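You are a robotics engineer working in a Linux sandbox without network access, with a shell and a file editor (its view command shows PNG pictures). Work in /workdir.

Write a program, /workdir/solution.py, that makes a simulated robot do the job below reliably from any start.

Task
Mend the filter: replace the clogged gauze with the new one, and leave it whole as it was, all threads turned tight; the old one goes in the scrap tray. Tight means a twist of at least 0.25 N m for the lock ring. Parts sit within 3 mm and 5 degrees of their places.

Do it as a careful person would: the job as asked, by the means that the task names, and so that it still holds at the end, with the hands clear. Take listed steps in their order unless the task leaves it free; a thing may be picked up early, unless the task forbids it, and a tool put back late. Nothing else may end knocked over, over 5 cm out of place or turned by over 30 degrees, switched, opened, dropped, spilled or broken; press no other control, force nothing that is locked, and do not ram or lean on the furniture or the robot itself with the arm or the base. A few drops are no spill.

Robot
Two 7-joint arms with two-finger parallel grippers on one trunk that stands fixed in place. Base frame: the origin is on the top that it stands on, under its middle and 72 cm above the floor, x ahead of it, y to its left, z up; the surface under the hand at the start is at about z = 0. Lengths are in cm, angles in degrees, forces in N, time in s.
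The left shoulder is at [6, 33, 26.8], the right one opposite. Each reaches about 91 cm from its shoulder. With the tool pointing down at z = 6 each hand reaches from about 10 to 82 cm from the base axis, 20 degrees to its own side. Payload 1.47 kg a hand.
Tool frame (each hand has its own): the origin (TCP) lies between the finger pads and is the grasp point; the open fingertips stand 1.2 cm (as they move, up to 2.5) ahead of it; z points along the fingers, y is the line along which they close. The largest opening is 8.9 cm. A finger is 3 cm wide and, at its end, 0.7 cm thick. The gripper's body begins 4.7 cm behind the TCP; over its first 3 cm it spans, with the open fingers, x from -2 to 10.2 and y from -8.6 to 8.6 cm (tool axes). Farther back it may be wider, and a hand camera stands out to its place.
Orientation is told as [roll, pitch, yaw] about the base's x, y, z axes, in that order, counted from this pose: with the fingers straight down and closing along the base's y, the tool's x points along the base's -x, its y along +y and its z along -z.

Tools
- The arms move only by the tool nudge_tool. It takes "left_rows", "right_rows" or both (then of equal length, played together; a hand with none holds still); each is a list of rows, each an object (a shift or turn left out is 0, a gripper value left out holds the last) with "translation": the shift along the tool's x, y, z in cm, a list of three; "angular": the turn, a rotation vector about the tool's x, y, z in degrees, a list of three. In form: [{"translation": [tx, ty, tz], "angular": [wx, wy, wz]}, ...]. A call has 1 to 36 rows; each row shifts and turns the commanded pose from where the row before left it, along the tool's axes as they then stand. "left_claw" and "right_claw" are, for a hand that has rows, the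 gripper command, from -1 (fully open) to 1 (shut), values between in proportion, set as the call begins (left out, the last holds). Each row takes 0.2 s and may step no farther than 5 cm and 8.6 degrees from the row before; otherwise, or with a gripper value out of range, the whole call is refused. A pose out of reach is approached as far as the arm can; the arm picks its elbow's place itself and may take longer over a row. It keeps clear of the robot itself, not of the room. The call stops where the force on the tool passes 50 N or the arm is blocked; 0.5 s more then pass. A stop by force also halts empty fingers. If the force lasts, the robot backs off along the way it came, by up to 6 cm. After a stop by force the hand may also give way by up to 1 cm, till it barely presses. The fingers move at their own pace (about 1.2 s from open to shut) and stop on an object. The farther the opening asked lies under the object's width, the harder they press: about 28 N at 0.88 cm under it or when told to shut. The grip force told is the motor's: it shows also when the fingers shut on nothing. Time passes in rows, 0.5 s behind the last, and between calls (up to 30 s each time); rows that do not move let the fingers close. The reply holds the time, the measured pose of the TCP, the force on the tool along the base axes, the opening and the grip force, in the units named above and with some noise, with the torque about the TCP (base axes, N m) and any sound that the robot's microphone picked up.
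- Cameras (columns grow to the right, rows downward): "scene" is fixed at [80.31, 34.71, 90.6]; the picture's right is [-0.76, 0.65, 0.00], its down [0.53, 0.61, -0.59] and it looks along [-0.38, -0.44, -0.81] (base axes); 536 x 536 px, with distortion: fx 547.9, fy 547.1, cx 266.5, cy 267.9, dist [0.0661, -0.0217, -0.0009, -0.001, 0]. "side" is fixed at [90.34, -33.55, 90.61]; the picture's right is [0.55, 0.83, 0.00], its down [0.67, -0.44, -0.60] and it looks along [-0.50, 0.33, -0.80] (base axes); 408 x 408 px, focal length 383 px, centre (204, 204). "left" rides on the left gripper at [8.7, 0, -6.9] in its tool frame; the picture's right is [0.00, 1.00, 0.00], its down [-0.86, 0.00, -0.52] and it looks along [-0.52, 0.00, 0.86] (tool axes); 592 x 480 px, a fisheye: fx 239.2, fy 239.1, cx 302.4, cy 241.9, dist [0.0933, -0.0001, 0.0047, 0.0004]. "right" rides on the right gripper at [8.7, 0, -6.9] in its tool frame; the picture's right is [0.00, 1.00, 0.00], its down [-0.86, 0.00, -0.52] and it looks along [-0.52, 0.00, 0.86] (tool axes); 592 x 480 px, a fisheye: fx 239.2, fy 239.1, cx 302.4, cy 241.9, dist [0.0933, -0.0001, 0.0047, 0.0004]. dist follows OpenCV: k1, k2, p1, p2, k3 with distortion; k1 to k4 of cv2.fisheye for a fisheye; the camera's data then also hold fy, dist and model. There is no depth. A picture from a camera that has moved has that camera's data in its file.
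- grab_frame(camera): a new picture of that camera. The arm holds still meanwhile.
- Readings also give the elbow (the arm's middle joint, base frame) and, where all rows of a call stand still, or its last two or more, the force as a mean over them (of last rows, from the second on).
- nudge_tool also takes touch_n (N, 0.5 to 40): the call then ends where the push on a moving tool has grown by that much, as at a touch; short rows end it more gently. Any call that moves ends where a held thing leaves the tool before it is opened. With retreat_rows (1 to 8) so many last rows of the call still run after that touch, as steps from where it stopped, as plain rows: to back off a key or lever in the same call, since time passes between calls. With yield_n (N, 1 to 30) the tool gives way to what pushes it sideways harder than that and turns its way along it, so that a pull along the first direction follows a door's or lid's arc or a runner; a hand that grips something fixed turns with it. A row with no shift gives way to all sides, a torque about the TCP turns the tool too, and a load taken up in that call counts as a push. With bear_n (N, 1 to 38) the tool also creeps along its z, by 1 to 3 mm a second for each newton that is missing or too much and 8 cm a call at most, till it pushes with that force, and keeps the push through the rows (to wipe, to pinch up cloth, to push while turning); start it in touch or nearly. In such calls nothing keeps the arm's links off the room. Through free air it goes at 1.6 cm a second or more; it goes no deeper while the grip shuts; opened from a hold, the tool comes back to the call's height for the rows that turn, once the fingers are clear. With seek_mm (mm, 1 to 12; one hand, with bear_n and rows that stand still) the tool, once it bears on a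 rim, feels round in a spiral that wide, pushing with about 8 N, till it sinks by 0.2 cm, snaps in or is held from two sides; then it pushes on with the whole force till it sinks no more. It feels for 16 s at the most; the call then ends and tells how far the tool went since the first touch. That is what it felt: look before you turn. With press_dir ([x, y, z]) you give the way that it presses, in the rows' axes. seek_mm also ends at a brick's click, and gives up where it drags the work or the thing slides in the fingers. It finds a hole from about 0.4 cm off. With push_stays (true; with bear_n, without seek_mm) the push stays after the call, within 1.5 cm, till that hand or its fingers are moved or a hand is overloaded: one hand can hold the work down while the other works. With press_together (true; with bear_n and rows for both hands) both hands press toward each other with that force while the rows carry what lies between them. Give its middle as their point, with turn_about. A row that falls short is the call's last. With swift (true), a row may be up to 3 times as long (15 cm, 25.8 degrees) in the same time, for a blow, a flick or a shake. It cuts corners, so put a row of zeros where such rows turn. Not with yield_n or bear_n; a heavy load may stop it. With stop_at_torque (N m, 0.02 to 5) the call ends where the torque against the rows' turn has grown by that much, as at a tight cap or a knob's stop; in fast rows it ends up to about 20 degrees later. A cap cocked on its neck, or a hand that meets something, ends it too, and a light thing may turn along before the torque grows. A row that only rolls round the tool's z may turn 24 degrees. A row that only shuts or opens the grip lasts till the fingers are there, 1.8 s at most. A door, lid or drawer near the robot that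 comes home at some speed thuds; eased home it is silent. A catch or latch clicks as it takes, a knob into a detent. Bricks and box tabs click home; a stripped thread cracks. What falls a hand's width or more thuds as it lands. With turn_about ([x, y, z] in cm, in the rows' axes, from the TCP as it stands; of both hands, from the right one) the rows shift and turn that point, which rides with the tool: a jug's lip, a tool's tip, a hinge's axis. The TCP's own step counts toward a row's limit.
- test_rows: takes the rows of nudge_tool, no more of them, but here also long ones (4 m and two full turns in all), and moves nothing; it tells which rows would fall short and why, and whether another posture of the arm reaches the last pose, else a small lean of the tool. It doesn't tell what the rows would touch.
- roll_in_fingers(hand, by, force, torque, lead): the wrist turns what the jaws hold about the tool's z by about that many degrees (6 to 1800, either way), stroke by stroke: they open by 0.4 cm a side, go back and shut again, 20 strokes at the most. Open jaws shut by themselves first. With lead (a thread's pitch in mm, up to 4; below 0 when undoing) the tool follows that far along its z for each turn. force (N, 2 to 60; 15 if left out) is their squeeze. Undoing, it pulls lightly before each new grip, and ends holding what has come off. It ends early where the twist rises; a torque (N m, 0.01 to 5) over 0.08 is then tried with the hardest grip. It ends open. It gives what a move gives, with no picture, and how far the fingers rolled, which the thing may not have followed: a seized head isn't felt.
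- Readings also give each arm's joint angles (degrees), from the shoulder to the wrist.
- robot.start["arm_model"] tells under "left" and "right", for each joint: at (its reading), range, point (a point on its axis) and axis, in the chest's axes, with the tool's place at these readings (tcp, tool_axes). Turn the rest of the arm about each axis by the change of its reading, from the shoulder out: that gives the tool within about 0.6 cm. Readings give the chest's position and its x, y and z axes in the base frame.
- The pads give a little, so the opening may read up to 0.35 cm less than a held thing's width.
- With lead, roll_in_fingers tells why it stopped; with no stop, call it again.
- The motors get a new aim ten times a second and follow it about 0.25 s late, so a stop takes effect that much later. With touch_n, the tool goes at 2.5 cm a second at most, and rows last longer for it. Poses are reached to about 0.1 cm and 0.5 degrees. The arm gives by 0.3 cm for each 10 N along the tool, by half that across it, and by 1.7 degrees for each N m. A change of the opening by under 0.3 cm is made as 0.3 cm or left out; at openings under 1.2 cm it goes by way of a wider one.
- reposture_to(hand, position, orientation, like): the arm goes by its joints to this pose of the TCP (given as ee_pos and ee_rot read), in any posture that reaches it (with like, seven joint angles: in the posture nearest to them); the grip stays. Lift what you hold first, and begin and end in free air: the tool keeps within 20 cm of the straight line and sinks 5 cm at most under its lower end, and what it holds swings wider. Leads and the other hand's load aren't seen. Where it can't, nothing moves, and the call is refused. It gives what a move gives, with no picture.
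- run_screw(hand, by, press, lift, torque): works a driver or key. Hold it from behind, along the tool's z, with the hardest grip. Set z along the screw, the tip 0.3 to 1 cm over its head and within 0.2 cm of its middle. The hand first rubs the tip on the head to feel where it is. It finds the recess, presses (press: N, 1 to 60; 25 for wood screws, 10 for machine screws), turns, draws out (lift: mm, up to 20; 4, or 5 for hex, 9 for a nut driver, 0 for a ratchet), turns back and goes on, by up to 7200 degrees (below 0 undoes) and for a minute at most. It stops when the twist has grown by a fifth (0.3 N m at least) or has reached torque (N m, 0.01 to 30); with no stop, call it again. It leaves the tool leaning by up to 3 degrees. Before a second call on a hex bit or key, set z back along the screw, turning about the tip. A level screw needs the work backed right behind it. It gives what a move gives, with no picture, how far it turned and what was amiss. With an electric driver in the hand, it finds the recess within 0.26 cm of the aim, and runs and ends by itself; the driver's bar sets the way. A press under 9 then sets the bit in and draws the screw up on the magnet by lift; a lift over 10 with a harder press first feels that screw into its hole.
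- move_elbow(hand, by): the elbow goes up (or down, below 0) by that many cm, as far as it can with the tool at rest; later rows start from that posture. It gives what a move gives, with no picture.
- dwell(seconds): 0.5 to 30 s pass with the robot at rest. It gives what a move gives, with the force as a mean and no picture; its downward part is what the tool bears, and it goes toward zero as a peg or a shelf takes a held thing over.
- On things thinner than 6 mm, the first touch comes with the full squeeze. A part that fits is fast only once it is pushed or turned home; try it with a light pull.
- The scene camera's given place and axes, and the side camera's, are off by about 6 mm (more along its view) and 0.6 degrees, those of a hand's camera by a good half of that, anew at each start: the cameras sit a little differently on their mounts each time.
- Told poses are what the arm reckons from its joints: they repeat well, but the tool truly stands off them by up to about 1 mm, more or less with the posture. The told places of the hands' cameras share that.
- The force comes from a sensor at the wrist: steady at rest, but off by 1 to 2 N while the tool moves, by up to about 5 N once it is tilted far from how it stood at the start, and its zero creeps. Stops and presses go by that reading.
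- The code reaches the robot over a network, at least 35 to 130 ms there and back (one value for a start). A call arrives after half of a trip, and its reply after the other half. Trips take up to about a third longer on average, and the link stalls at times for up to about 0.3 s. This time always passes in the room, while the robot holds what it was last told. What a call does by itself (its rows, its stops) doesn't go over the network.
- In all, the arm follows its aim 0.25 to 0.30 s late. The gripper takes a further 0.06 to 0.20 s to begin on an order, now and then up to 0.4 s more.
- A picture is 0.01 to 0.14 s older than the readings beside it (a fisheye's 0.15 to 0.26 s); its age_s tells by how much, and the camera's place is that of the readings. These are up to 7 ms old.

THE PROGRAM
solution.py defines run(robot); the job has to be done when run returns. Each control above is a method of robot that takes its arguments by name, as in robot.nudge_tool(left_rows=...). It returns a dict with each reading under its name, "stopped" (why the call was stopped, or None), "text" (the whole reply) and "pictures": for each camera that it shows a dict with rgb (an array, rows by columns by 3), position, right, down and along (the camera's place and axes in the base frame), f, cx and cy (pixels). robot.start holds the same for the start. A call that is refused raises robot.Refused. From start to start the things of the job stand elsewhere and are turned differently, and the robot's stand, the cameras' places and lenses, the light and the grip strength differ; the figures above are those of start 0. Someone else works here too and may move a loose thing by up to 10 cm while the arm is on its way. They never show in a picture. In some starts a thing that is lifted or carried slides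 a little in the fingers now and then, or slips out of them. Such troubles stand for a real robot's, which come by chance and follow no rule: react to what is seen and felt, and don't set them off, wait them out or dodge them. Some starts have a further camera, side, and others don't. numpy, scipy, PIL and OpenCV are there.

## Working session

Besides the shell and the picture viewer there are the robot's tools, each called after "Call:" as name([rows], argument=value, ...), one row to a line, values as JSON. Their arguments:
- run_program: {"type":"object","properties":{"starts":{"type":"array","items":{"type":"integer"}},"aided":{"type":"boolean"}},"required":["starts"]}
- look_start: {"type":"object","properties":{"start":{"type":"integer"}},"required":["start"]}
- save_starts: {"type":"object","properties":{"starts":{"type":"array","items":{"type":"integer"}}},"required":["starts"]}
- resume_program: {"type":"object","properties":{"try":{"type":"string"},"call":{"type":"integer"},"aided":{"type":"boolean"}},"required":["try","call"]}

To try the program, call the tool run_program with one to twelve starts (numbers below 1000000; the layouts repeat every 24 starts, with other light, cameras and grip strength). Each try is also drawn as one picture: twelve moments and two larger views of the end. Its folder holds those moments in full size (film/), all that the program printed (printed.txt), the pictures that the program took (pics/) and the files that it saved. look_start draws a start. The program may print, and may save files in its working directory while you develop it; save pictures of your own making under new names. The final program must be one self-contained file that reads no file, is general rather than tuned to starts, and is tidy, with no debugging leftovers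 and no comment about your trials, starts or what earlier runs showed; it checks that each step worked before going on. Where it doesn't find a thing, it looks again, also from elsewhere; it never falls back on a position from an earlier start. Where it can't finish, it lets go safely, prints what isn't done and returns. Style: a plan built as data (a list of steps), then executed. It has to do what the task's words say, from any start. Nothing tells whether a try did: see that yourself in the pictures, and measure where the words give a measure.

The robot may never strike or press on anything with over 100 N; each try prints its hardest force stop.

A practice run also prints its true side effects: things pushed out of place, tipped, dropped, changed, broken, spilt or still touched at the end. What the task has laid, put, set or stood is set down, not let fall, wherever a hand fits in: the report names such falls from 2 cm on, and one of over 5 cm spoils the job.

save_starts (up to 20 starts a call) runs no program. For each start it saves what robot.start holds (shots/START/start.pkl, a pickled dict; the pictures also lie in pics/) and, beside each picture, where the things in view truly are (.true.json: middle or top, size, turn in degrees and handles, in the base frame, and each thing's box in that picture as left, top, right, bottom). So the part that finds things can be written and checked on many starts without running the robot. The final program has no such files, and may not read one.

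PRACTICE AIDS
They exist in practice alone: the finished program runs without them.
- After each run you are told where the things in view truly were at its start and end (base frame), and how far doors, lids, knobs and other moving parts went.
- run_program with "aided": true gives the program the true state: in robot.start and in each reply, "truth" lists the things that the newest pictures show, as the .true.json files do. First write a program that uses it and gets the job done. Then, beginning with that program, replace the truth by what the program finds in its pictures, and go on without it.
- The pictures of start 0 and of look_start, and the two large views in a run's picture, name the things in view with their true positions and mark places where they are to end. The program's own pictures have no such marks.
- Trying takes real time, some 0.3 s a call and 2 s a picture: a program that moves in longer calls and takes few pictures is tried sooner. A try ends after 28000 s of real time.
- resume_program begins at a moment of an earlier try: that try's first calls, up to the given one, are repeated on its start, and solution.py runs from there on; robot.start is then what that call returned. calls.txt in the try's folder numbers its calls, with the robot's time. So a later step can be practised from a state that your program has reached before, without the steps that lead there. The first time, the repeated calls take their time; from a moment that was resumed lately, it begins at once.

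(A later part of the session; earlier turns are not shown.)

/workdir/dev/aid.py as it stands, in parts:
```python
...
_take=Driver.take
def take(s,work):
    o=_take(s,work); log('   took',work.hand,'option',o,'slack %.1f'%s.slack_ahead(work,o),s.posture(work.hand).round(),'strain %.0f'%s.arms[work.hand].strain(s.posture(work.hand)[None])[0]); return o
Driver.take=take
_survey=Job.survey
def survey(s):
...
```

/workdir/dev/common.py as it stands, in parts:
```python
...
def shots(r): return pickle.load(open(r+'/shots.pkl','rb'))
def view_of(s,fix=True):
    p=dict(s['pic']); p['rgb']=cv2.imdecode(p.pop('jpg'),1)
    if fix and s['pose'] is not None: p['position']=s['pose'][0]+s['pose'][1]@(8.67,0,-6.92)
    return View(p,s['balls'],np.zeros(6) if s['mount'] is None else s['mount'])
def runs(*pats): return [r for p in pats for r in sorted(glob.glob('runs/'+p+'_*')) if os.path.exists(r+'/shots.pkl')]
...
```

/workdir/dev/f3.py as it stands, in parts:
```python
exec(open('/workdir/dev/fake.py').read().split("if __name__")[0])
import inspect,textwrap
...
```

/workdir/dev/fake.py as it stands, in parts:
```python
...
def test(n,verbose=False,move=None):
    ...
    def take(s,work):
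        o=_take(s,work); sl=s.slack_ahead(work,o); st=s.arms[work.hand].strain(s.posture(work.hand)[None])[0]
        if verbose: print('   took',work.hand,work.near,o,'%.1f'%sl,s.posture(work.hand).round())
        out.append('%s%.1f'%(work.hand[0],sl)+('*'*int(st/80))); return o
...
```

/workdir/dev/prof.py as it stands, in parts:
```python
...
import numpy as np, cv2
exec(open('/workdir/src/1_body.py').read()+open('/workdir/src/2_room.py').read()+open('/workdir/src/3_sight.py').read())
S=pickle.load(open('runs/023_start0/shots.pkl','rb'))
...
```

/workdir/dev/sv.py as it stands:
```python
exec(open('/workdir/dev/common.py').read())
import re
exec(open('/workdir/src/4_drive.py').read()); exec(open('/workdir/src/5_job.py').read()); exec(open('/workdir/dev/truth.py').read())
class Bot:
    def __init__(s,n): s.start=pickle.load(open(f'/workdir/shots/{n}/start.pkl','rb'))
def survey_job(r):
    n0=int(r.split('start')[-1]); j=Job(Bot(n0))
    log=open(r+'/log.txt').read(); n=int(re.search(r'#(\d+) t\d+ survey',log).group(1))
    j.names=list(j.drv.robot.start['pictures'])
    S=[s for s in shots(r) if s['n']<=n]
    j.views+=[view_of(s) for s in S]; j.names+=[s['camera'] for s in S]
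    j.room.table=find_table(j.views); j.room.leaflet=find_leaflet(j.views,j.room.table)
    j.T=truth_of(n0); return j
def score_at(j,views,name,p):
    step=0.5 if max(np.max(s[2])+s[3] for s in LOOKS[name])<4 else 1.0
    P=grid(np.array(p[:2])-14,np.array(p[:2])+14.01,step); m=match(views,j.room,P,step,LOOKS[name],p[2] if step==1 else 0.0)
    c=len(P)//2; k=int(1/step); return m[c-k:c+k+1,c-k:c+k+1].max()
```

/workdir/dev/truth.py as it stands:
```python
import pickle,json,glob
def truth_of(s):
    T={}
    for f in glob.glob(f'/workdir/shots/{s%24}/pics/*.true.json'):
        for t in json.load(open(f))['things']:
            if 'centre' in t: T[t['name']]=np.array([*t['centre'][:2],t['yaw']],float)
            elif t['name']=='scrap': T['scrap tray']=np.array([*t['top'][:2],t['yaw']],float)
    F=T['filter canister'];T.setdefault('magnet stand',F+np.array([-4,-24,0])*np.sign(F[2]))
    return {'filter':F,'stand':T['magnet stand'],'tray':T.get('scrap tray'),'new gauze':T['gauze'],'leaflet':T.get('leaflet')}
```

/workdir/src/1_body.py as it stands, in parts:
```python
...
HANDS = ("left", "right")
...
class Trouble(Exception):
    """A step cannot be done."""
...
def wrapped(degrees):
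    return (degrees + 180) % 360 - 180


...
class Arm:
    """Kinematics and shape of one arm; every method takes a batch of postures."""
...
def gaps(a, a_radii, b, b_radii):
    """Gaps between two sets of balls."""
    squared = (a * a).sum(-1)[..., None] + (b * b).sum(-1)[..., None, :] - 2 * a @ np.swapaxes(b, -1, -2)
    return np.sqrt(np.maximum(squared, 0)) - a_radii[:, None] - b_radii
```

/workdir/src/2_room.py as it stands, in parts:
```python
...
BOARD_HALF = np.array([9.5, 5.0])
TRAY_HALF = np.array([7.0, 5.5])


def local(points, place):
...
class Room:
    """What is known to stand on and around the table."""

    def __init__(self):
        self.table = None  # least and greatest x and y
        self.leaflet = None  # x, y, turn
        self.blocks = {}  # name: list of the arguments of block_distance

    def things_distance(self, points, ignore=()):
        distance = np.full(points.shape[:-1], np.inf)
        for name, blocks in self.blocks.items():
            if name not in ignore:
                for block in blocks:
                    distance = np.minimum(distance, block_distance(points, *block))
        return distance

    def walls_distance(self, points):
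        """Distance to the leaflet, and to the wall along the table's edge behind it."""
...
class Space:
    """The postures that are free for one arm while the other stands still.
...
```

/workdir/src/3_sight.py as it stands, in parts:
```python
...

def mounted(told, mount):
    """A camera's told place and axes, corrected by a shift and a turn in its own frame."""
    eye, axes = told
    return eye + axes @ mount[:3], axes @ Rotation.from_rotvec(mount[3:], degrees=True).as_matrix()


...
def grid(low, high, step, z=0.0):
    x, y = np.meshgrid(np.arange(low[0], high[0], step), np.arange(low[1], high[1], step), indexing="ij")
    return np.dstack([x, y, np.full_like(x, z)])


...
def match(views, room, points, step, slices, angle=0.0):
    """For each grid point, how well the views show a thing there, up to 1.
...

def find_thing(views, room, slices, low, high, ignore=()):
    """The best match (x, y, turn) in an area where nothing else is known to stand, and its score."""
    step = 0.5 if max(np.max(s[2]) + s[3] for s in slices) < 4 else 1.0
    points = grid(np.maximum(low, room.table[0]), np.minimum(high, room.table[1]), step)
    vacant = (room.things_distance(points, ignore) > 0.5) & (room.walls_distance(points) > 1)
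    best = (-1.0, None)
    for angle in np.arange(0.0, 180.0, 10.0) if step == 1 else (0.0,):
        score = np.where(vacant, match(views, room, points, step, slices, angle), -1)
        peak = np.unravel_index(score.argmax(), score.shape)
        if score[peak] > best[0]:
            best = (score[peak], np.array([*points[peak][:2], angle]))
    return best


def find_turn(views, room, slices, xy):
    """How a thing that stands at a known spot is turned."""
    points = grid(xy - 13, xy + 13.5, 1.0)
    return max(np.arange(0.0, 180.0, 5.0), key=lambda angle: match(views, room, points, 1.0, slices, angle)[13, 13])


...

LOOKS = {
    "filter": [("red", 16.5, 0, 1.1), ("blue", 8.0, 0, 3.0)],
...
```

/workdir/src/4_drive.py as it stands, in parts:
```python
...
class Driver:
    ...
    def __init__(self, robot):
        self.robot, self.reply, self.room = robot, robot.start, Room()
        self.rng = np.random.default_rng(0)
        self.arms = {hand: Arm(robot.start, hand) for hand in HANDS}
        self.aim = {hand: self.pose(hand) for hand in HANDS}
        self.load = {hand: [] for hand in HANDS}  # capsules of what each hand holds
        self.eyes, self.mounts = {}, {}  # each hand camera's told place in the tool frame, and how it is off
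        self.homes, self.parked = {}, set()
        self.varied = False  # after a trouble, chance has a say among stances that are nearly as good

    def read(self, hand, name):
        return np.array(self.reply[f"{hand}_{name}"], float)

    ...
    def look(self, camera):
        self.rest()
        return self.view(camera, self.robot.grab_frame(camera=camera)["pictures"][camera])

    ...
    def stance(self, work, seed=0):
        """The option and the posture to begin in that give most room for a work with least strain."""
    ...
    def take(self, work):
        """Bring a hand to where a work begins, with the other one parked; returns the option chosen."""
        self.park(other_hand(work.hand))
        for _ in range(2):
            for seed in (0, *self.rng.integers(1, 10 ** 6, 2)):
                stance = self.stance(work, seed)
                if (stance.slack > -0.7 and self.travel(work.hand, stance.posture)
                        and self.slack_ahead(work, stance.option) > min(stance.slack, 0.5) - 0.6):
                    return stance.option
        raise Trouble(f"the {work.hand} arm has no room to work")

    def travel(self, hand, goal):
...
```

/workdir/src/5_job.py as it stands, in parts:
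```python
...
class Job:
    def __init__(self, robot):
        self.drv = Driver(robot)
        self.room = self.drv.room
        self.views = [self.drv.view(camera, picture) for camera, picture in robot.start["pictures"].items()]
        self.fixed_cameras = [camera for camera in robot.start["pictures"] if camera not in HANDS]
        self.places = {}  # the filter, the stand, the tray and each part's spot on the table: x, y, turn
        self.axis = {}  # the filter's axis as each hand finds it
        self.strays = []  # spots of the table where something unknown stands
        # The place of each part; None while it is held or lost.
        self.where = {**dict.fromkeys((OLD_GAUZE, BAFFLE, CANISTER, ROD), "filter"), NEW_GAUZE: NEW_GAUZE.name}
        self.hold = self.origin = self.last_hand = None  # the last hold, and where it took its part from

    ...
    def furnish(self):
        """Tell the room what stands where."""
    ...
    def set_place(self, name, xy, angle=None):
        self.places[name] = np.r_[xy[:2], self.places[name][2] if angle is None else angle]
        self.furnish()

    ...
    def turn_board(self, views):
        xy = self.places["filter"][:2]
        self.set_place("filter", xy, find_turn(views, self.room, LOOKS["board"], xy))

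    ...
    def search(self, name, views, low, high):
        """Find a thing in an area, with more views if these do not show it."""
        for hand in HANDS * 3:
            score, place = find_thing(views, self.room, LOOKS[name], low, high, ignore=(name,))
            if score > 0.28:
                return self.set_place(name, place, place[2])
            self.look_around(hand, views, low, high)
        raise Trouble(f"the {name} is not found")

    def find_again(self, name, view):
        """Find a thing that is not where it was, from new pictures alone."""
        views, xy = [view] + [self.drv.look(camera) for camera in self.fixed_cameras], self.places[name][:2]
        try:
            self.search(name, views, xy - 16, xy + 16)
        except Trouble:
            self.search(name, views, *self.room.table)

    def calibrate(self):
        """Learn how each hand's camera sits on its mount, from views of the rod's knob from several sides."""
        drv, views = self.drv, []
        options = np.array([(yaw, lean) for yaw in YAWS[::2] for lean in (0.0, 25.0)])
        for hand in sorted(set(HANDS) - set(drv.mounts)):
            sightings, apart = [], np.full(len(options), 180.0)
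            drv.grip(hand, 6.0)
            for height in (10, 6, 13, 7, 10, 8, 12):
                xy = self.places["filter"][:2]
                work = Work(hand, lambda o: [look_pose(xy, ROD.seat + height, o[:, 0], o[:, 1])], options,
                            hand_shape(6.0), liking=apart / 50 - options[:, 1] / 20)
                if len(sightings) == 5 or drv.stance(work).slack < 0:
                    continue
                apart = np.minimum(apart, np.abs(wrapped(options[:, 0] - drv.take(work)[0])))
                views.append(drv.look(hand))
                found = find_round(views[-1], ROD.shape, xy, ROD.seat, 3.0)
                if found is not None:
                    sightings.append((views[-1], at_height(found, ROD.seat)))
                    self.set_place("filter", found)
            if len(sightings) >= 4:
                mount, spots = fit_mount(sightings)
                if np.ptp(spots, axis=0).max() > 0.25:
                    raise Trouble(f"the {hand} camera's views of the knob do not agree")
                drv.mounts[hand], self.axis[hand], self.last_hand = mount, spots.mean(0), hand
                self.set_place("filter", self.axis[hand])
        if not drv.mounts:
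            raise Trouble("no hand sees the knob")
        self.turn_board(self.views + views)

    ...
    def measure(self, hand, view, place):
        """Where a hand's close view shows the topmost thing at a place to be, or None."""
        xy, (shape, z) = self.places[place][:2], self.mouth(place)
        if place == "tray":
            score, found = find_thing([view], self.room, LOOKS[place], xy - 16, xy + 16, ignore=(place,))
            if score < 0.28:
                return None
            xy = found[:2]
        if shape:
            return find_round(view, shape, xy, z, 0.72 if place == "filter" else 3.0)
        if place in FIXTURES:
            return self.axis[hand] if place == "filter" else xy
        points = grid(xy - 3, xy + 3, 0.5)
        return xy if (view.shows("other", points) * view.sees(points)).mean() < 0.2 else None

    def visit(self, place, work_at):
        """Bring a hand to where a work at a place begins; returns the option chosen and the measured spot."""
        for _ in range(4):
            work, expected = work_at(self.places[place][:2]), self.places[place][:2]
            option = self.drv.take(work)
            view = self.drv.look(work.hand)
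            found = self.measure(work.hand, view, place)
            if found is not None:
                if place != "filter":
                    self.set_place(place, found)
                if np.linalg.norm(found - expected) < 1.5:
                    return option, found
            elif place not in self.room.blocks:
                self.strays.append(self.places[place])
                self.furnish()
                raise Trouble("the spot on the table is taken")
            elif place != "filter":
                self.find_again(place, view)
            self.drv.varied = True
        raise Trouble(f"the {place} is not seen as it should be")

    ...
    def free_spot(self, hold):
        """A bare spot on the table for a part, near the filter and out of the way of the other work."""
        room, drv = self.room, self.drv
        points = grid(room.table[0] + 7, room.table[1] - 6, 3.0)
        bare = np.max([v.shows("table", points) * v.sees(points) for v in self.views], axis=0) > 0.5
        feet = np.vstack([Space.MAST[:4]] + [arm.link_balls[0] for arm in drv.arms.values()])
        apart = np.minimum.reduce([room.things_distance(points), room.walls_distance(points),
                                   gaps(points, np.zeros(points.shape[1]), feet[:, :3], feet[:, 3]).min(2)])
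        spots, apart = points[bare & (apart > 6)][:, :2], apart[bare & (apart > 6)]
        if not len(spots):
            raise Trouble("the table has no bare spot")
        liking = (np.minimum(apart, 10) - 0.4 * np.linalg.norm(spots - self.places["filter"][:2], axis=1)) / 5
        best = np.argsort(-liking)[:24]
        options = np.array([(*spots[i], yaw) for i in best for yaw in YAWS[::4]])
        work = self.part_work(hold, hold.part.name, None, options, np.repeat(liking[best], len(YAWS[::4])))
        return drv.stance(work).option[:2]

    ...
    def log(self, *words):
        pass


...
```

```bash
cd /workdir && python3 - <<'EOF'
def sub(path, old, new):
    s=open(path).read(); assert s.count(old)==1,(path,old,s.count(old)); open(path,'w').write(s.replace(old,new))
p='src/2_room.py'
sub(p,'''TRAY_HALF = np.array([7.0, 5.5])
''','''TRAY_HALF = np.array([7.0, 5.5])
FOOT_RADIUS = 6.0
''')
sub(p,'''    def __init__(self):
        self.table = None''','''    def __init__(self, feet):
        self.feet = np.array(feet)  # x and y of the robot's mast and arms
        self.table = None''')
sub(p,'''    def things_distance(self, points, ignore=()):''','''    def feet_distance(self, points):
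        return np.linalg.norm(points[..., None, :2] - self.feet, axis=-1).min(-1) - FOOT_RADIUS

    def things_distance(self, points, ignore=()):''')
p='src/4_drive.py'
sub(p,'''        self.robot, self.reply, self.room = robot, robot.start, Room()
        self.rng = np.random.default_rng(0)
        self.arms = {hand: Arm(robot.start, hand) for hand in HANDS}
''','''        self.robot, self.reply, self.rng = robot, robot.start, np.random.default_rng(0)
        self.arms = {hand: Arm(robot.start, hand) for hand in HANDS}
        self.room = Room([(0.0, 0.0)] + [arm.points[0, :2] for arm in self.arms.values()])
''')
p='src/3_sight.py'
s=open(p).read()
a=s.index('def find_thing('); b=s.index('def find_turn(')
s=s[:a]+'''def find_thing(views, room, name, low, high, doubted=()):
    """The best match (x, y, turn) in an area where nothing else is known to stand, and its score over that needed.

    At doubted spots a match counts for less."""
    needed, slices = LOOKS[name]
    size = max(np.min(half) + rounding for _, _, half, rounding in slices)
    step = 0.5 if size < 4 else 1.0
    points = grid(np.maximum(low, room.table[0]), np.minimum(high, room.table[1]), step)
    vacant = ((room.things_distance(points, (name,)) > 0.5) & (room.walls_distance(points) > 1)
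              & (room.feet_distance(points) > size))
    handicap = needed + 1 - vacant + sum(0.15 * (np.linalg.norm(points[..., :2] - xy, axis=2) < 3) for xy in doubted)
    best = (-np.inf, None)
    for angle in np.arange(0.0, 180.0, 10.0) if step == 1 else (0.0,):
        score = match(views, room, points, step, slices, angle) - handicap
        peak = np.unravel_index(score.argmax(), score.shape)
        if score[peak] > best[0]:
            best = (score[peak], np.array([*points[peak][:2], angle]))
    return best


'''+s[b:]
a=s.index('LOOKS = {'); s=s[:a].rstrip()+'\n'
s=s.replace('''def mounted(told, mount):''','''# How things look from afar: the score that a match needs, and their slices (see match).
LOOKS = {
    "filter": (0.15, [("red", 16.5, 0, 1.1), ("blue", 8.0, 0, 3.0)]),
    "stand": (0.33, [("wood", 2.8, 0, 2.2), ("wood", 0.6, 0, 2.2)]),
    "tray": (0.4, [("white", 1.5, TRAY_HALF - 0.3, 0)]),
    "new gauze": (0.33, [("steel", z, 0, 1.3) for z in (0.8, 3.0, 5.3)]),
    "clogged gauze": (0.4, [("other", z, 0, 1.3) for z in (0.8, 3.0, 5.3)]),
    "canister": (0.25, [("blue", 1.2, 0, 3.0), ("steel", 7.6, 0, 2.0)]),
    "flow baffle": (0.25, [("white", 1.5, 0, 1.5)]),
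}


def mounted(told, mount):''').replace("}\n\n\n# How things look","}\n\n# How things look")
open(p,'w').write(s)
sub(p,'''def find_turn(views, room, slices, xy):
    """How a thing that stands at a known spot is turned."""
    points = grid(xy - 13, xy + 13.5, 1.0)
''','''def find_board_turn(views, room, xy):
    """How the board under the filter at a spot is turned."""
    points, slices = grid(xy - 13, xy + 13.5, 1.0), [("other", 1.2, BOARD_HALF - 0.3, 0)]
''')
p='src/5_job.py'
sub(p,'find_turn(views, self.room, LOOKS["board"], xy)','find_board_turn(views, self.room, xy)')
sub(p,'''            score, place = find_thing(views, self.room, LOOKS[name], low, high, ignore=(name,))
            if score > 0.28:''','''            score, place = find_thing(views, self.room, name, low, high, self.doubted[name])
            if score > 0:''')
sub(p,'''            score, found = find_thing([view], self.room, LOOKS[place], xy - 16, xy + 16, ignore=(place,))
            if score < 0.28:''','''            score, found = find_thing([view], self.room, place, xy - 16, xy + 16)
            if score < -0.1:''')
sub(p,'''        self.strays = []''','''        self.doubted = {name: [] for name in LOOKS}  # spots where a thing was looked for in vain
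        self.strays = []''')
sub(p,'''        feet = np.vstack([Space.MAST[:4]] + [arm.link_balls[0] for arm in drv.arms.values()])
        apart = np.minimum.reduce([room.things_distance(points), room.walls_distance(points),
                                   gaps(points, np.zeros(points.shape[1]), feet[:, :3], feet[:, 3]).min(2)])
''','''        apart = np.min([room.things_distance(points), room.walls_distance(points), room.feet_distance(points)], axis=0)
''')
EOF
sed -i 's/LOOKS\[name\]/LOOKS[name][1]/g' dev/sv.py
cat > dev/h2.py <<'EOF'
exec(open('/workdir/dev/sv.py').read())
for r in runs(*sys.argv[1:]):
    j=survey_job(r); out=[]
    for name in ('filter','tray','stand','new gauze'):
        T=j.T[name]
        if T is None: continue
        t,p=find_thing(j.views,j.room,name,*j.room.table); j.set_place(name,T,T[2])
        j.room.blocks['x']=[(T,0,1,4.0)]
        f,q=find_thing(j.views,j.room,name,*j.room.table); n=LOOKS[name][0]
        out.append('%s %.2f (%.1f) / %.2f %s'%(name,t+n,np.linalg.norm(p[:2]-T[:2]),f+n,q[:2].round()))
    print(r[-7:],' | '.join(out),flush=True)
EOF
time python3 dev/h2.py 034 040
```

```text
start24 filter 0.31 (0.0) / 0.09 [ 40. -20.] | tray 0.72 (0.4) / 0.43 [48. 12.] | stand 0.67 (0.5) / 0.13 [ 44. -26.] | new gauze 0.45 (0.8) / 0.40 [-12. -22.]
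start26 filter 0.44 (0.0) / 0.03 [ 38. -12.] | tray 0.74 (0.6) / 0.45 [42. 17.] | stand 0.66 (0.0) / 0.15 [ 46. -23.] | new gauze 0.58 (0.2) / 0.26 [24. 24.]
start27 filter 0.39 (0.7) / 0.04 [ 0. 14.] | tray 0.77 (0.7) / 0.47 [17.  7.] | stand 0.62 (0.0) / 0.14 [ 24. -26.] | new gauze 0.54 (0.7) / 0.23 [ 12. -30.]
start28 filter 0.35 (0.7) / 0.13 [24. 19.] | tray 0.66 (0.6) / 0.38 [21. 47.] | stand 0.50 (0.7) / 0.17 [14. 88.] | new gauze 0.56 (0.5) / 0.32 [-5. 65.]
start29 filter 0.39 (1.0) / 0.06 [ 12. -19.] | tray 0.67 (0.3) / 0.43 [  6. -45.] | stand 0.68 (0.5) / 0.12 [ 15. -14.] | new gauze 0.55 (0.5) / 0.31 [62. -4.]
start31 filter 0.30 (0.7) / 0.07 [16.  6.] | tray 0.70 (0.6) / 0.45 [20. 38.] | stand 0.57 (0.5) / 0.23 [ 19. -54.] | new gauze 0.55 (0.4) / 0.25 [ 6. 40.]
start33 filter 0.49 (0.0) / 0.02 [36. 16.] | tray 0.78 (0.2) / 0.41 [48.  5.] | stand 0.70 (0.0) / 0.13 [ 46. -23.] | new gauze 0.61 (0.4) / 0.28 [ 10. -78.]
start36 filter 0.33 (2.0) / 0.07 [12. 20.] | tray 0.69 (0.9) / 0.43 [17. 41.] | stand 0.53 (0.5) / 0.18 [ -6. -45.] | new gauze 0.44 (0.4) / 0.29 [-36.  80.]
start38 filter 0.30 (1.5) / 0.09 [ 6. 16.] | tray 0.76 (0.1) / 0.49 [12. 54.] | stand 0.41 (0.0) / 0.21 [ 5. 16.] | new gauze 0.54 (0.8) / 0.39 [ 8. 26.]
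start39 filter 0.48 (1.1) / 0.02 [ 20. -67.] | tray 0.73 (0.2) / 0.41 [  4. -46.] | stand 0.65 (0.0) / 0.33 [14. -8.] | new gauze 0.44 (0.3) / 0.27 [  1. -38.]
start41 filter 0.50 (0.5) / 0.04 [10. 10.] | tray 0.68 (0.4) / 0.41 [  6. -13.] | stand 0.66 (0.5) / 0.24 [7. 4.] | new gauze 0.46 (0.4) / 0.32 [48. 80.]
start45 filter 0.32 (1.1) / 0.12 [ 8. 10.] | tray 0.66 (0.0) / 0.42 [ 0. 55.] | stand 0.56 (0.7) / 0.16 [ 2. 78.] | new gauze 0.60 (0.4) / 0.28 [-46.  75.]
start49 filter 0.32 (0.7) / 0.05 [  6. -11.] | tray 0.72 (1.0) / 0.43 [ 15. -52.] | stand 0.54 (0.5) / 0.13 [ 12. -26.] | new gauze 0.48 (2.1) / 0.27 [-2. -7.]
start54 filter 0.41 (0.0) / 0.02 [32. 23.] | tray 0.73 (0.7) / 0.40 [37. 17.] | stand 0.68 (0.5) / 0.12 [36. -8.] | new gauze 0.49 (0.6) / 0.30 [-12.   6.]
real	0m42.008s
user	0m41.709s
sys	0m0.492s
```

```bash
cd /workdir && cat > dev/h3.py <<'EOF'
exec(open('/workdir/dev/sv.py').read())
rooms=pickle.load(open('dev/rooms.pkl','rb'))
for n in range(24):
    T=truth_of(n); t=rooms[n][0]
    print(n,{k:round(float(np.min(np.r_[T[k][:2]-t[0],t[1]-T[k][:2]])),1) for k in ('stand','tray','new gauze') if T[k] is not None},'feet %.1f'%min(np.linalg.norm(T['new gauze'][:2]-f) for f in ((0,0),(6,33),(6,-33))))
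for r in runs('034','040'):
    j=survey_job(r); out=[]
    for s in shots(r):
        if s['kind']=='measure' and s['place']=='tray':
            v=view_of(s); xy=s['xy']; sc,p=find_thing([v],j.room,'tray',xy-16,xy+16); out.append('tray %.2f'%(sc+LOOKS['tray'][0]))
        if s['kind']=='measure' and s['place'] in ('canister','flow baffle','new gauze','stand') and s['shape']:
            v=view_of(s); xy=s['xy']; sc,p=find_thing([v],j.room,s['place'],xy-16,xy+16); out.append('%s %.2f (%.1f)'%(s['place'][-6:],sc+LOOKS[s['place']][0],np.linalg.norm(p[:2]-xy)))
    print(r[-7:],out)
EOF
time python3 dev/h3.py
```

```text
0 {'stand': 24.0, 'tray': 15.4, 'new gauze': 10.5} feet 46.2
1 {'stand': 22.0, 'tray': 24.5, 'new gauze': 10.8} feet 10.9
2 {'stand': 23.0, 'tray': 17.3, 'new gauze': 20.2} feet 36.6
3 {'stand': 25.0, 'tray': 25.1, 'new gauze': 11.5} feet 24.6
4 {'stand': 24.0, 'tray': 19.4, 'new gauze': 6.7} feet 35.6
5 {'stand': 23.0, 'tray': 15.8, 'new gauze': 26.5} feet 19.4
6 {'stand': 24.0, 'tray': 22.4, 'new gauze': 27.9} feet 28.0
7 {'stand': 23.0, 'tray': 13.5, 'new gauze': 21.7} feet 13.8
8 {'stand': 23.0, 'tray': 15.8, 'new gauze': 19.0} feet 13.7
9 {'stand': 25.0, 'tray': 16.2, 'new gauze': 19.5} feet 38.8
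10 {'stand': 24.0, 'tray': 17.8, 'new gauze': 22.0} feet 33.2
11 {'stand': 23.0, 'tray': 12.5, 'new gauze': 23.0} feet 31.4
12 {'stand': 24.0, 'tray': 17.6, 'new gauze': 15.0} feet 21.6
13 {'stand': 23.0, 'tray': 22.6, 'new gauze': 20.5} feet 15.2
14 {'stand': 24.0, 'tray': 21.9, 'new gauze': 9.1} feet 16.5
15 {'stand': 22.0, 'tray': 11.2, 'new gauze': 15.2} feet 8.4
16 {'stand': 24.0, 'tray': 17.5, 'new gauze': 7.0} feet 53.4
17 {'stand': 23.0, 'tray': 12.7, 'new gauze': 14.2} feet 16.8
18 {'stand': 23.0, 'tray': 9.7, 'new gauze': 25.8} feet 30.1
19 {'stand': 22.0, 'tray': 13.6, 'new gauze': 10.7} feet 8.8
20 {'stand': 23.0, 'tray': 18.8, 'new gauze': 7.9} feet 22.3
21 {'stand': 24.0, 'tray': 25.0, 'new gauze': 22.6} feet 16.4
22 {'stand': 23.0, 'tray': 14.2, 'new gauze': 5.0} feet 30.3
23 {'stand': 23.0, 'tray': 17.6, 'new gauze': 10.6} feet 24.4
start24 ['stand 0.68 (0.5)', 'stand 0.47 (0.5)', 'nister 0.45 (0.0)', 'baffle 0.53 (0.0)']
start26 ['stand 0.68 (0.0)', 'stand 0.47 (0.5)', 'nister 0.47 (0.0)', 'baffle 0.50 (0.0)', 'tray 0.62', 'tray 0.52', ' gauze 0.46 (0.5)', 'baffle 0.53 (0.0)', 'nister 0.47 (0.0)', 'stand 0.50 (15.5)']
start27 ['stand 0.63 (0.5)', 'stand 0.58 (0.7)', 'nister 0.46 (0.0)', 'baffle 0.52 (17.2)', 'tray 0.71', 'tray 0.56', ' gauze 0.47 (0.5)', 'baffle 0.53 (17.7)', 'nister 0.47 (0.0)', 'stand 0.59 (0.7)', 'stand 0.63 (0.0)', 'stand 0.56 (0.7)', 'stand 0.59 (0.7)']
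start28 ['stand 0.67 (0.7)', 'stand 0.52 (15.5)', 'nister 0.47 (0.0)', 'baffle 0.44 (9.1)', 'tray 0.63', 'tray 0.51', ' gauze 0.47 (1.1)', 'baffle 0.47 (0.0)', 'nister 0.46 (0.0)', 'stand 0.53 (15.5)']
start29 ['stand 0.70 (0.5)', 'stand 0.47 (0.5)', 'nister 0.49 (0.0)', 'baffle 0.51 (0.0)', 'tray 0.69', 'tray 0.61', ' gauze 0.40 (0.0)', 'baffle 0.53 (0.1)', 'nister 0.50 (0.0)', 'stand 0.54 (16.0)']
start31 ['stand 0.69 (0.5)', 'stand 0.50 (15.5)', 'nister 0.47 (0.0)', 'baffle 0.52 (0.0)', 'tray 0.66', 'tray 0.53', ' gauze 0.24 (0.7)', 'baffle 0.45 (16.5)', 'nister 0.46 (0.0)', 'stand 0.57 (15.5)']
start33 ['stand 0.70 (0.0)', 'stand 0.47 (0.7)', 'nister 0.45 (0.0)', 'baffle 0.52 (0.0)', 'tray 0.67', 'tray 0.59', ' gauze 0.50 (0.5)', 'baffle 0.48 (0.0)', 'nister 0.47 (0.0)', 'stand 0.46 (0.5)']
start36 ['stand 0.70 (0.5)', 'stand 0.49 (15.5)', 'nister 0.46 (0.0)', 'baffle 0.49 (0.0)', 'tray 0.67', 'tray 0.59', ' gauze 0.45 (0.5)', 'baffle 0.47 (0.0)', 'nister 0.46 (0.0)']
start38 ['stand 0.69 (0.0)', 'stand 0.48 (0.7)', 'nister 0.49 (0.0)', 'baffle 0.48 (0.0)']
start39 ['stand 0.71 (0.0)', 'stand 0.47 (0.5)', 'nister 0.49 (0.0)', 'baffle 0.51 (0.0)', 'tray 0.72', 'tray 0.64']
start41 ['stand 0.65 (0.5)', 'stand 0.44 (16.0)', 'nister 0.46 (0.0)', 'baffle 0.39 (19.0)']
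start45 ['stand 0.70 (1.1)', 'stand 0.46 (0.7)', 'nister 0.47 (0.0)', 'baffle 0.47 (0.0)', 'tray 0.64', 'tray 0.56', ' gauze 0.48 (0.5)', 'baffle 0.47 (0.0)', 'nister 0.47 (0.0)', 'stand 0.48 (0.5)']
start49 ['stand 0.69 (0.5)', 'stand 0.48 (0.5)', 'nister 0.46 (0.0)', 'baffle 0.51 (0.0)', 'tray 0.64', 'tray 0.53']
start54 ['stand 0.67 (0.5)', 'stand 0.50 (0.7)', 'nister 0.47 (0.0)', 'baffle 0.53 (14.9)', 'tray 0.66', 'tray 0.55', ' gauze 0.43 (0.0)', 'baffle 0.48 (0.0)', 'nister 0.47 (0.0)', 'stand 0.50 (0.7)']
real	0m12.060s
user	0m11.607s
sys	0m0.648s
```

```bash
cd /workdir && python3 - <<'EOF'
def sub(path, old, new):
    s=open(path).read(); assert s.count(old)==1,(path,old,s.count(old)); open(path,'w').write(s.replace(old,new))
p='src/3_sight.py'
s=open(p).read()
a=s.index('def find_thing('); b=s.index('def find_board_turn(')
s=s[:a]+'''def find_thing(views, room, name, low, high, doubted=()):
    """The best match (x, y, turn) in an area where nothing else is known to stand, or None.

    A match at a doubted spot gives way to others."""
    needed, slices = LOOKS[name]
    size = max(np.min(half) + rounding for _, _, half, rounding in slices)
    step, angles = (0.5, [0.0]) if size < 4 else (1.0, np.arange(0.0, 180.0, 10.0))
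    points = grid(np.maximum(low, room.table[0] + 3), np.minimum(high, room.table[1] - 3), step)
    vacant = ((room.things_distance(points, (name,)) > 0.5) & (room.walls_distance(points) > 1)
              & (room.feet_distance(points) > size))
    scores = np.array([match(views, room, points, step, slices, angle) for angle in angles])
    good = vacant & (scores > needed)
    if not good.any():
        return None
    scores -= sum(0.15 * (np.linalg.norm(points[..., :2] - xy, axis=2) < 3) for xy in doubted)
    angle, *cell = np.argwhere(good)[scores[good].argmax()]
    return np.r_[points[tuple(cell)][:2], angles[angle]]


'''+s[b:]
open(p,'w').write(s)
sub(p,'"canister": (0.25,','"canister": (0.3,'); sub(p,'"flow baffle": (0.25,','"flow baffle": (0.3,')
sub(p,'"new gauze": (0.33,','"new gauze": (0.3,')
p='src/5_job.py'
sub(p,'''            score, place = find_thing(views, self.room, name, low, high, self.doubted[name])
            if score > 0:''','''            place = find_thing(views, self.room, name, low, high, self.doubted[name])
            if place is not None:''')
sub(p,'''            score, found = find_thing([view], self.room, place, xy - 16, xy + 16)
            if score < -0.1:''','''            found = find_thing([view], self.room, place, xy - 16, xy + 16)
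            if found is None:''')
sub(p,'''    def find_again(self, name, view):
        """Find a thing that is not where it was, from new pictures alone."""
        views, xy = [view] + [self.drv.look(camera) for camera in self.fixed_cameras], self.places[name][:2]
        try:
''','''    def find_again(self, name):
        """Find a thing that is not where it was thought to be, from new pictures alone."""
        views, xy = [self.drv.look(camera) for camera in self.cameras], self.places[name][:2]
        self.doubted[name].append(xy)
        try:
''')
sub(p,'''        self.fixed_cameras = [camera for camera in robot.start["pictures"] if camera not in HANDS]
''','''        self.cameras = list(robot.start["pictures"])
''')
sub(p,'''            option = self.drv.take(work)
            view = self.drv.look(work.hand)
            found = self.measure(work.hand, view, place)
            if found is not None:
                if place != "filter":
                    self.set_place(place, found)
                if np.linalg.norm(found - expected) < 1.5:
                    return option, found
            elif place not in self.room.blocks:
                self.strays.append(self.places[place])
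                self.furnish()
                raise Trouble("the spot on the table is taken")
            elif place != "filter":
                self.find_again(place, view)
            self.drv.varied = True
''','''            loose = place != "filter" and place in self.room.blocks
            option = self.drv.take(work)
            if option is None:
                if loose:
                    self.find_again(place)
                raise Trouble(f"the {work.hand} arm has no room at the {place}")
            found = self.measure(work.hand, self.drv.look(work.hand), place)
            if found is not None:
                if loose:
                    self.set_place(place, found)
                if np.linalg.norm(found - expected) < 1.5:
                    return option, found
            elif loose:
                self.find_again(place)
            elif place != "filter":
                self.strays.append(self.places[place])
                self.furnish()
                raise Trouble("the spot on the table is taken")
            self.drv.varied = True
''')
sub(p,'''                if len(sightings) == 5 or drv.stance(work).slack < 0:
                    continue
                apart = np.minimum(apart, np.abs(wrapped(options[:, 0] - drv.take(work)[0])))
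''','''                option = drv.take(work) if len(sightings) < 5 else None
                if option is None:
                    continue
                apart = np.minimum(apart, np.abs(wrapped(options[:, 0] - option[0])))
''')
sub(p,'''                    self.set_place("filter", found)
            if len(sightings) >= 4:''','''                    self.set_place("filter", found)
                elif not self.axis and not sightings:
                    self.search("filter", views, xy - 16, xy + 16)
            if len(sightings) >= 4:''')
p='src/4_drive.py'
sub(p,'''with the other one parked; returns the option chosen."""''','''with the other one parked; returns the option chosen, or None."""''')
sub(p,'''        raise Trouble(f"the {work.hand} arm has no room to work")
''','''        return None
''')
p='dev/aid.py'
sub(p,"o=_take(s,work); log(","o=_take(s,work)\n    if o is None: return log('   no room',work.hand,work.near)\n    log(")
p='dev/fake.py'
sub(p,"o=_take(s,work); sl=","o=_take(s,work)\n        if o is None: return None\n        sl=")
EOF
cat > dev/h2.py <<'EOF'
exec(open('/workdir/dev/sv.py').read())
for r in runs(*sys.argv[1:]):
    j=survey_job(r); out=[]
    for name in ('filter','tray','stand','new gauze'):
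        T=j.T[name]
        if T is None: continue
        p=find_thing(j.views,j.room,name,*j.room.table); t=score_at(j,j.views,name,p); j.set_place(name,T,T[2])
        j.room.blocks['x']=[(T,0,1,4.0 if name!='tray' else 12)]
        q=find_thing(j.views,j.room,name,*j.room.table)
        out.append('%s %.2f (%.1f) / %s'%(name,t,np.linalg.norm(p[:2]-T[:2]),None if q is None else ('%.2f'%score_at(j,j.views,name,q),q[:2].round())))
    print(r[-7:],' | '.join(out),flush=True)
EOF
sh dev/build.sh dev/aid.py; python3 dev/h2.py 034 040; python3 dev/fake.py 1 19
```

```text
start24 filter 0.31 (0.0) / None | tray 0.72 (0.4) / None | stand 0.67 (0.5) / None | new gauze 0.45 (0.8) / None
start26 filter 0.44 (0.0) / None | tray 0.74 (0.6) / None | stand 0.66 (0.0) / None | new gauze 0.58 (0.2) / None
start27 filter 0.39 (0.7) / None | tray 0.77 (0.7) / None | stand 0.62 (0.0) / None | new gauze 0.54 (0.7) / None
start28 filter 0.35 (0.7) / None | tray 0.66 (0.6) / None | stand 0.50 (0.7) / None | new gauze 0.56 (0.6) / ('0.33', array([-5., 65.]))
start29 filter 0.39 (1.0) / None | tray 0.67 (0.3) / None | stand 0.68 (0.5) / None | new gauze 0.55 (0.5) / None
start31 filter 0.30 (0.7) / None | tray 0.70 (0.6) / None | stand 0.57 (0.5) / None | new gauze 0.55 (0.4) / None
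start33 filter 0.49 (0.0) / None | tray 0.78 (0.2) / None | stand 0.70 (0.0) / None | new gauze 0.61 (0.4) / None
start36 filter 0.33 (2.0) / None | tray 0.69 (0.9) / None | stand 0.53 (0.5) / None | new gauze 0.44 (0.4) / None
start38 filter 0.30 (1.5) / None | tray 0.76 (0.1) / None | stand 0.41 (0.0) / None | new gauze 0.54 (0.8) / ('0.39', array([ 8., 26.]))
start39 filter 0.48 (1.1) / None | tray 0.73 (0.2) / None | stand 0.65 (0.0) / None | new gauze 0.44 (0.3) / None
start41 filter 0.50 (0.5) / None | tray 0.68 (0.4) / None | stand 0.66 (0.5) / None | new gauze 0.46 (0.4) / None
start45 filter 0.32 (1.1) / None | tray 0.66 (0.0) / None | stand 0.56 (0.7) / None | new gauze 0.60 (0.4) / None
start49 filter 0.32 (0.7) / None | tray 0.72 (1.0) / None | stand 0.54 (0.5) / None | new gauze 0.48 (2.1) / None
start54 filter 0.41 (0.0) / None | tray 0.73 (0.7) / None | stand 0.68 (0.5) / None | new gauze 0.49 (0.6) / None
The filter is mended.
1 | | | r2.5 r4.8 | r2.0* | l2.7 | l3.0 l3.0 | l2.5 l3.0 | L20 r4.2 r2.4* | L45 l1.2* l3.7 | l3.0 l2.5 | l3.0 l2.5 | l2.7 | l2.3 | l2.5* l3.1 | swings 73 15s
The filter is mended.
19 | | | r2.5 r4.8 | r1.5* | l2.7 | l3.0 l3.4 | l2.5 l5.1 | L20 r4.2 r2.2* | L-25 r0.7 r3.2 | l5.1 l2.5 | l5.3 l2.5 | l2.7 | l1.2* | l2.5* l3.1 | swings 85 16s
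```

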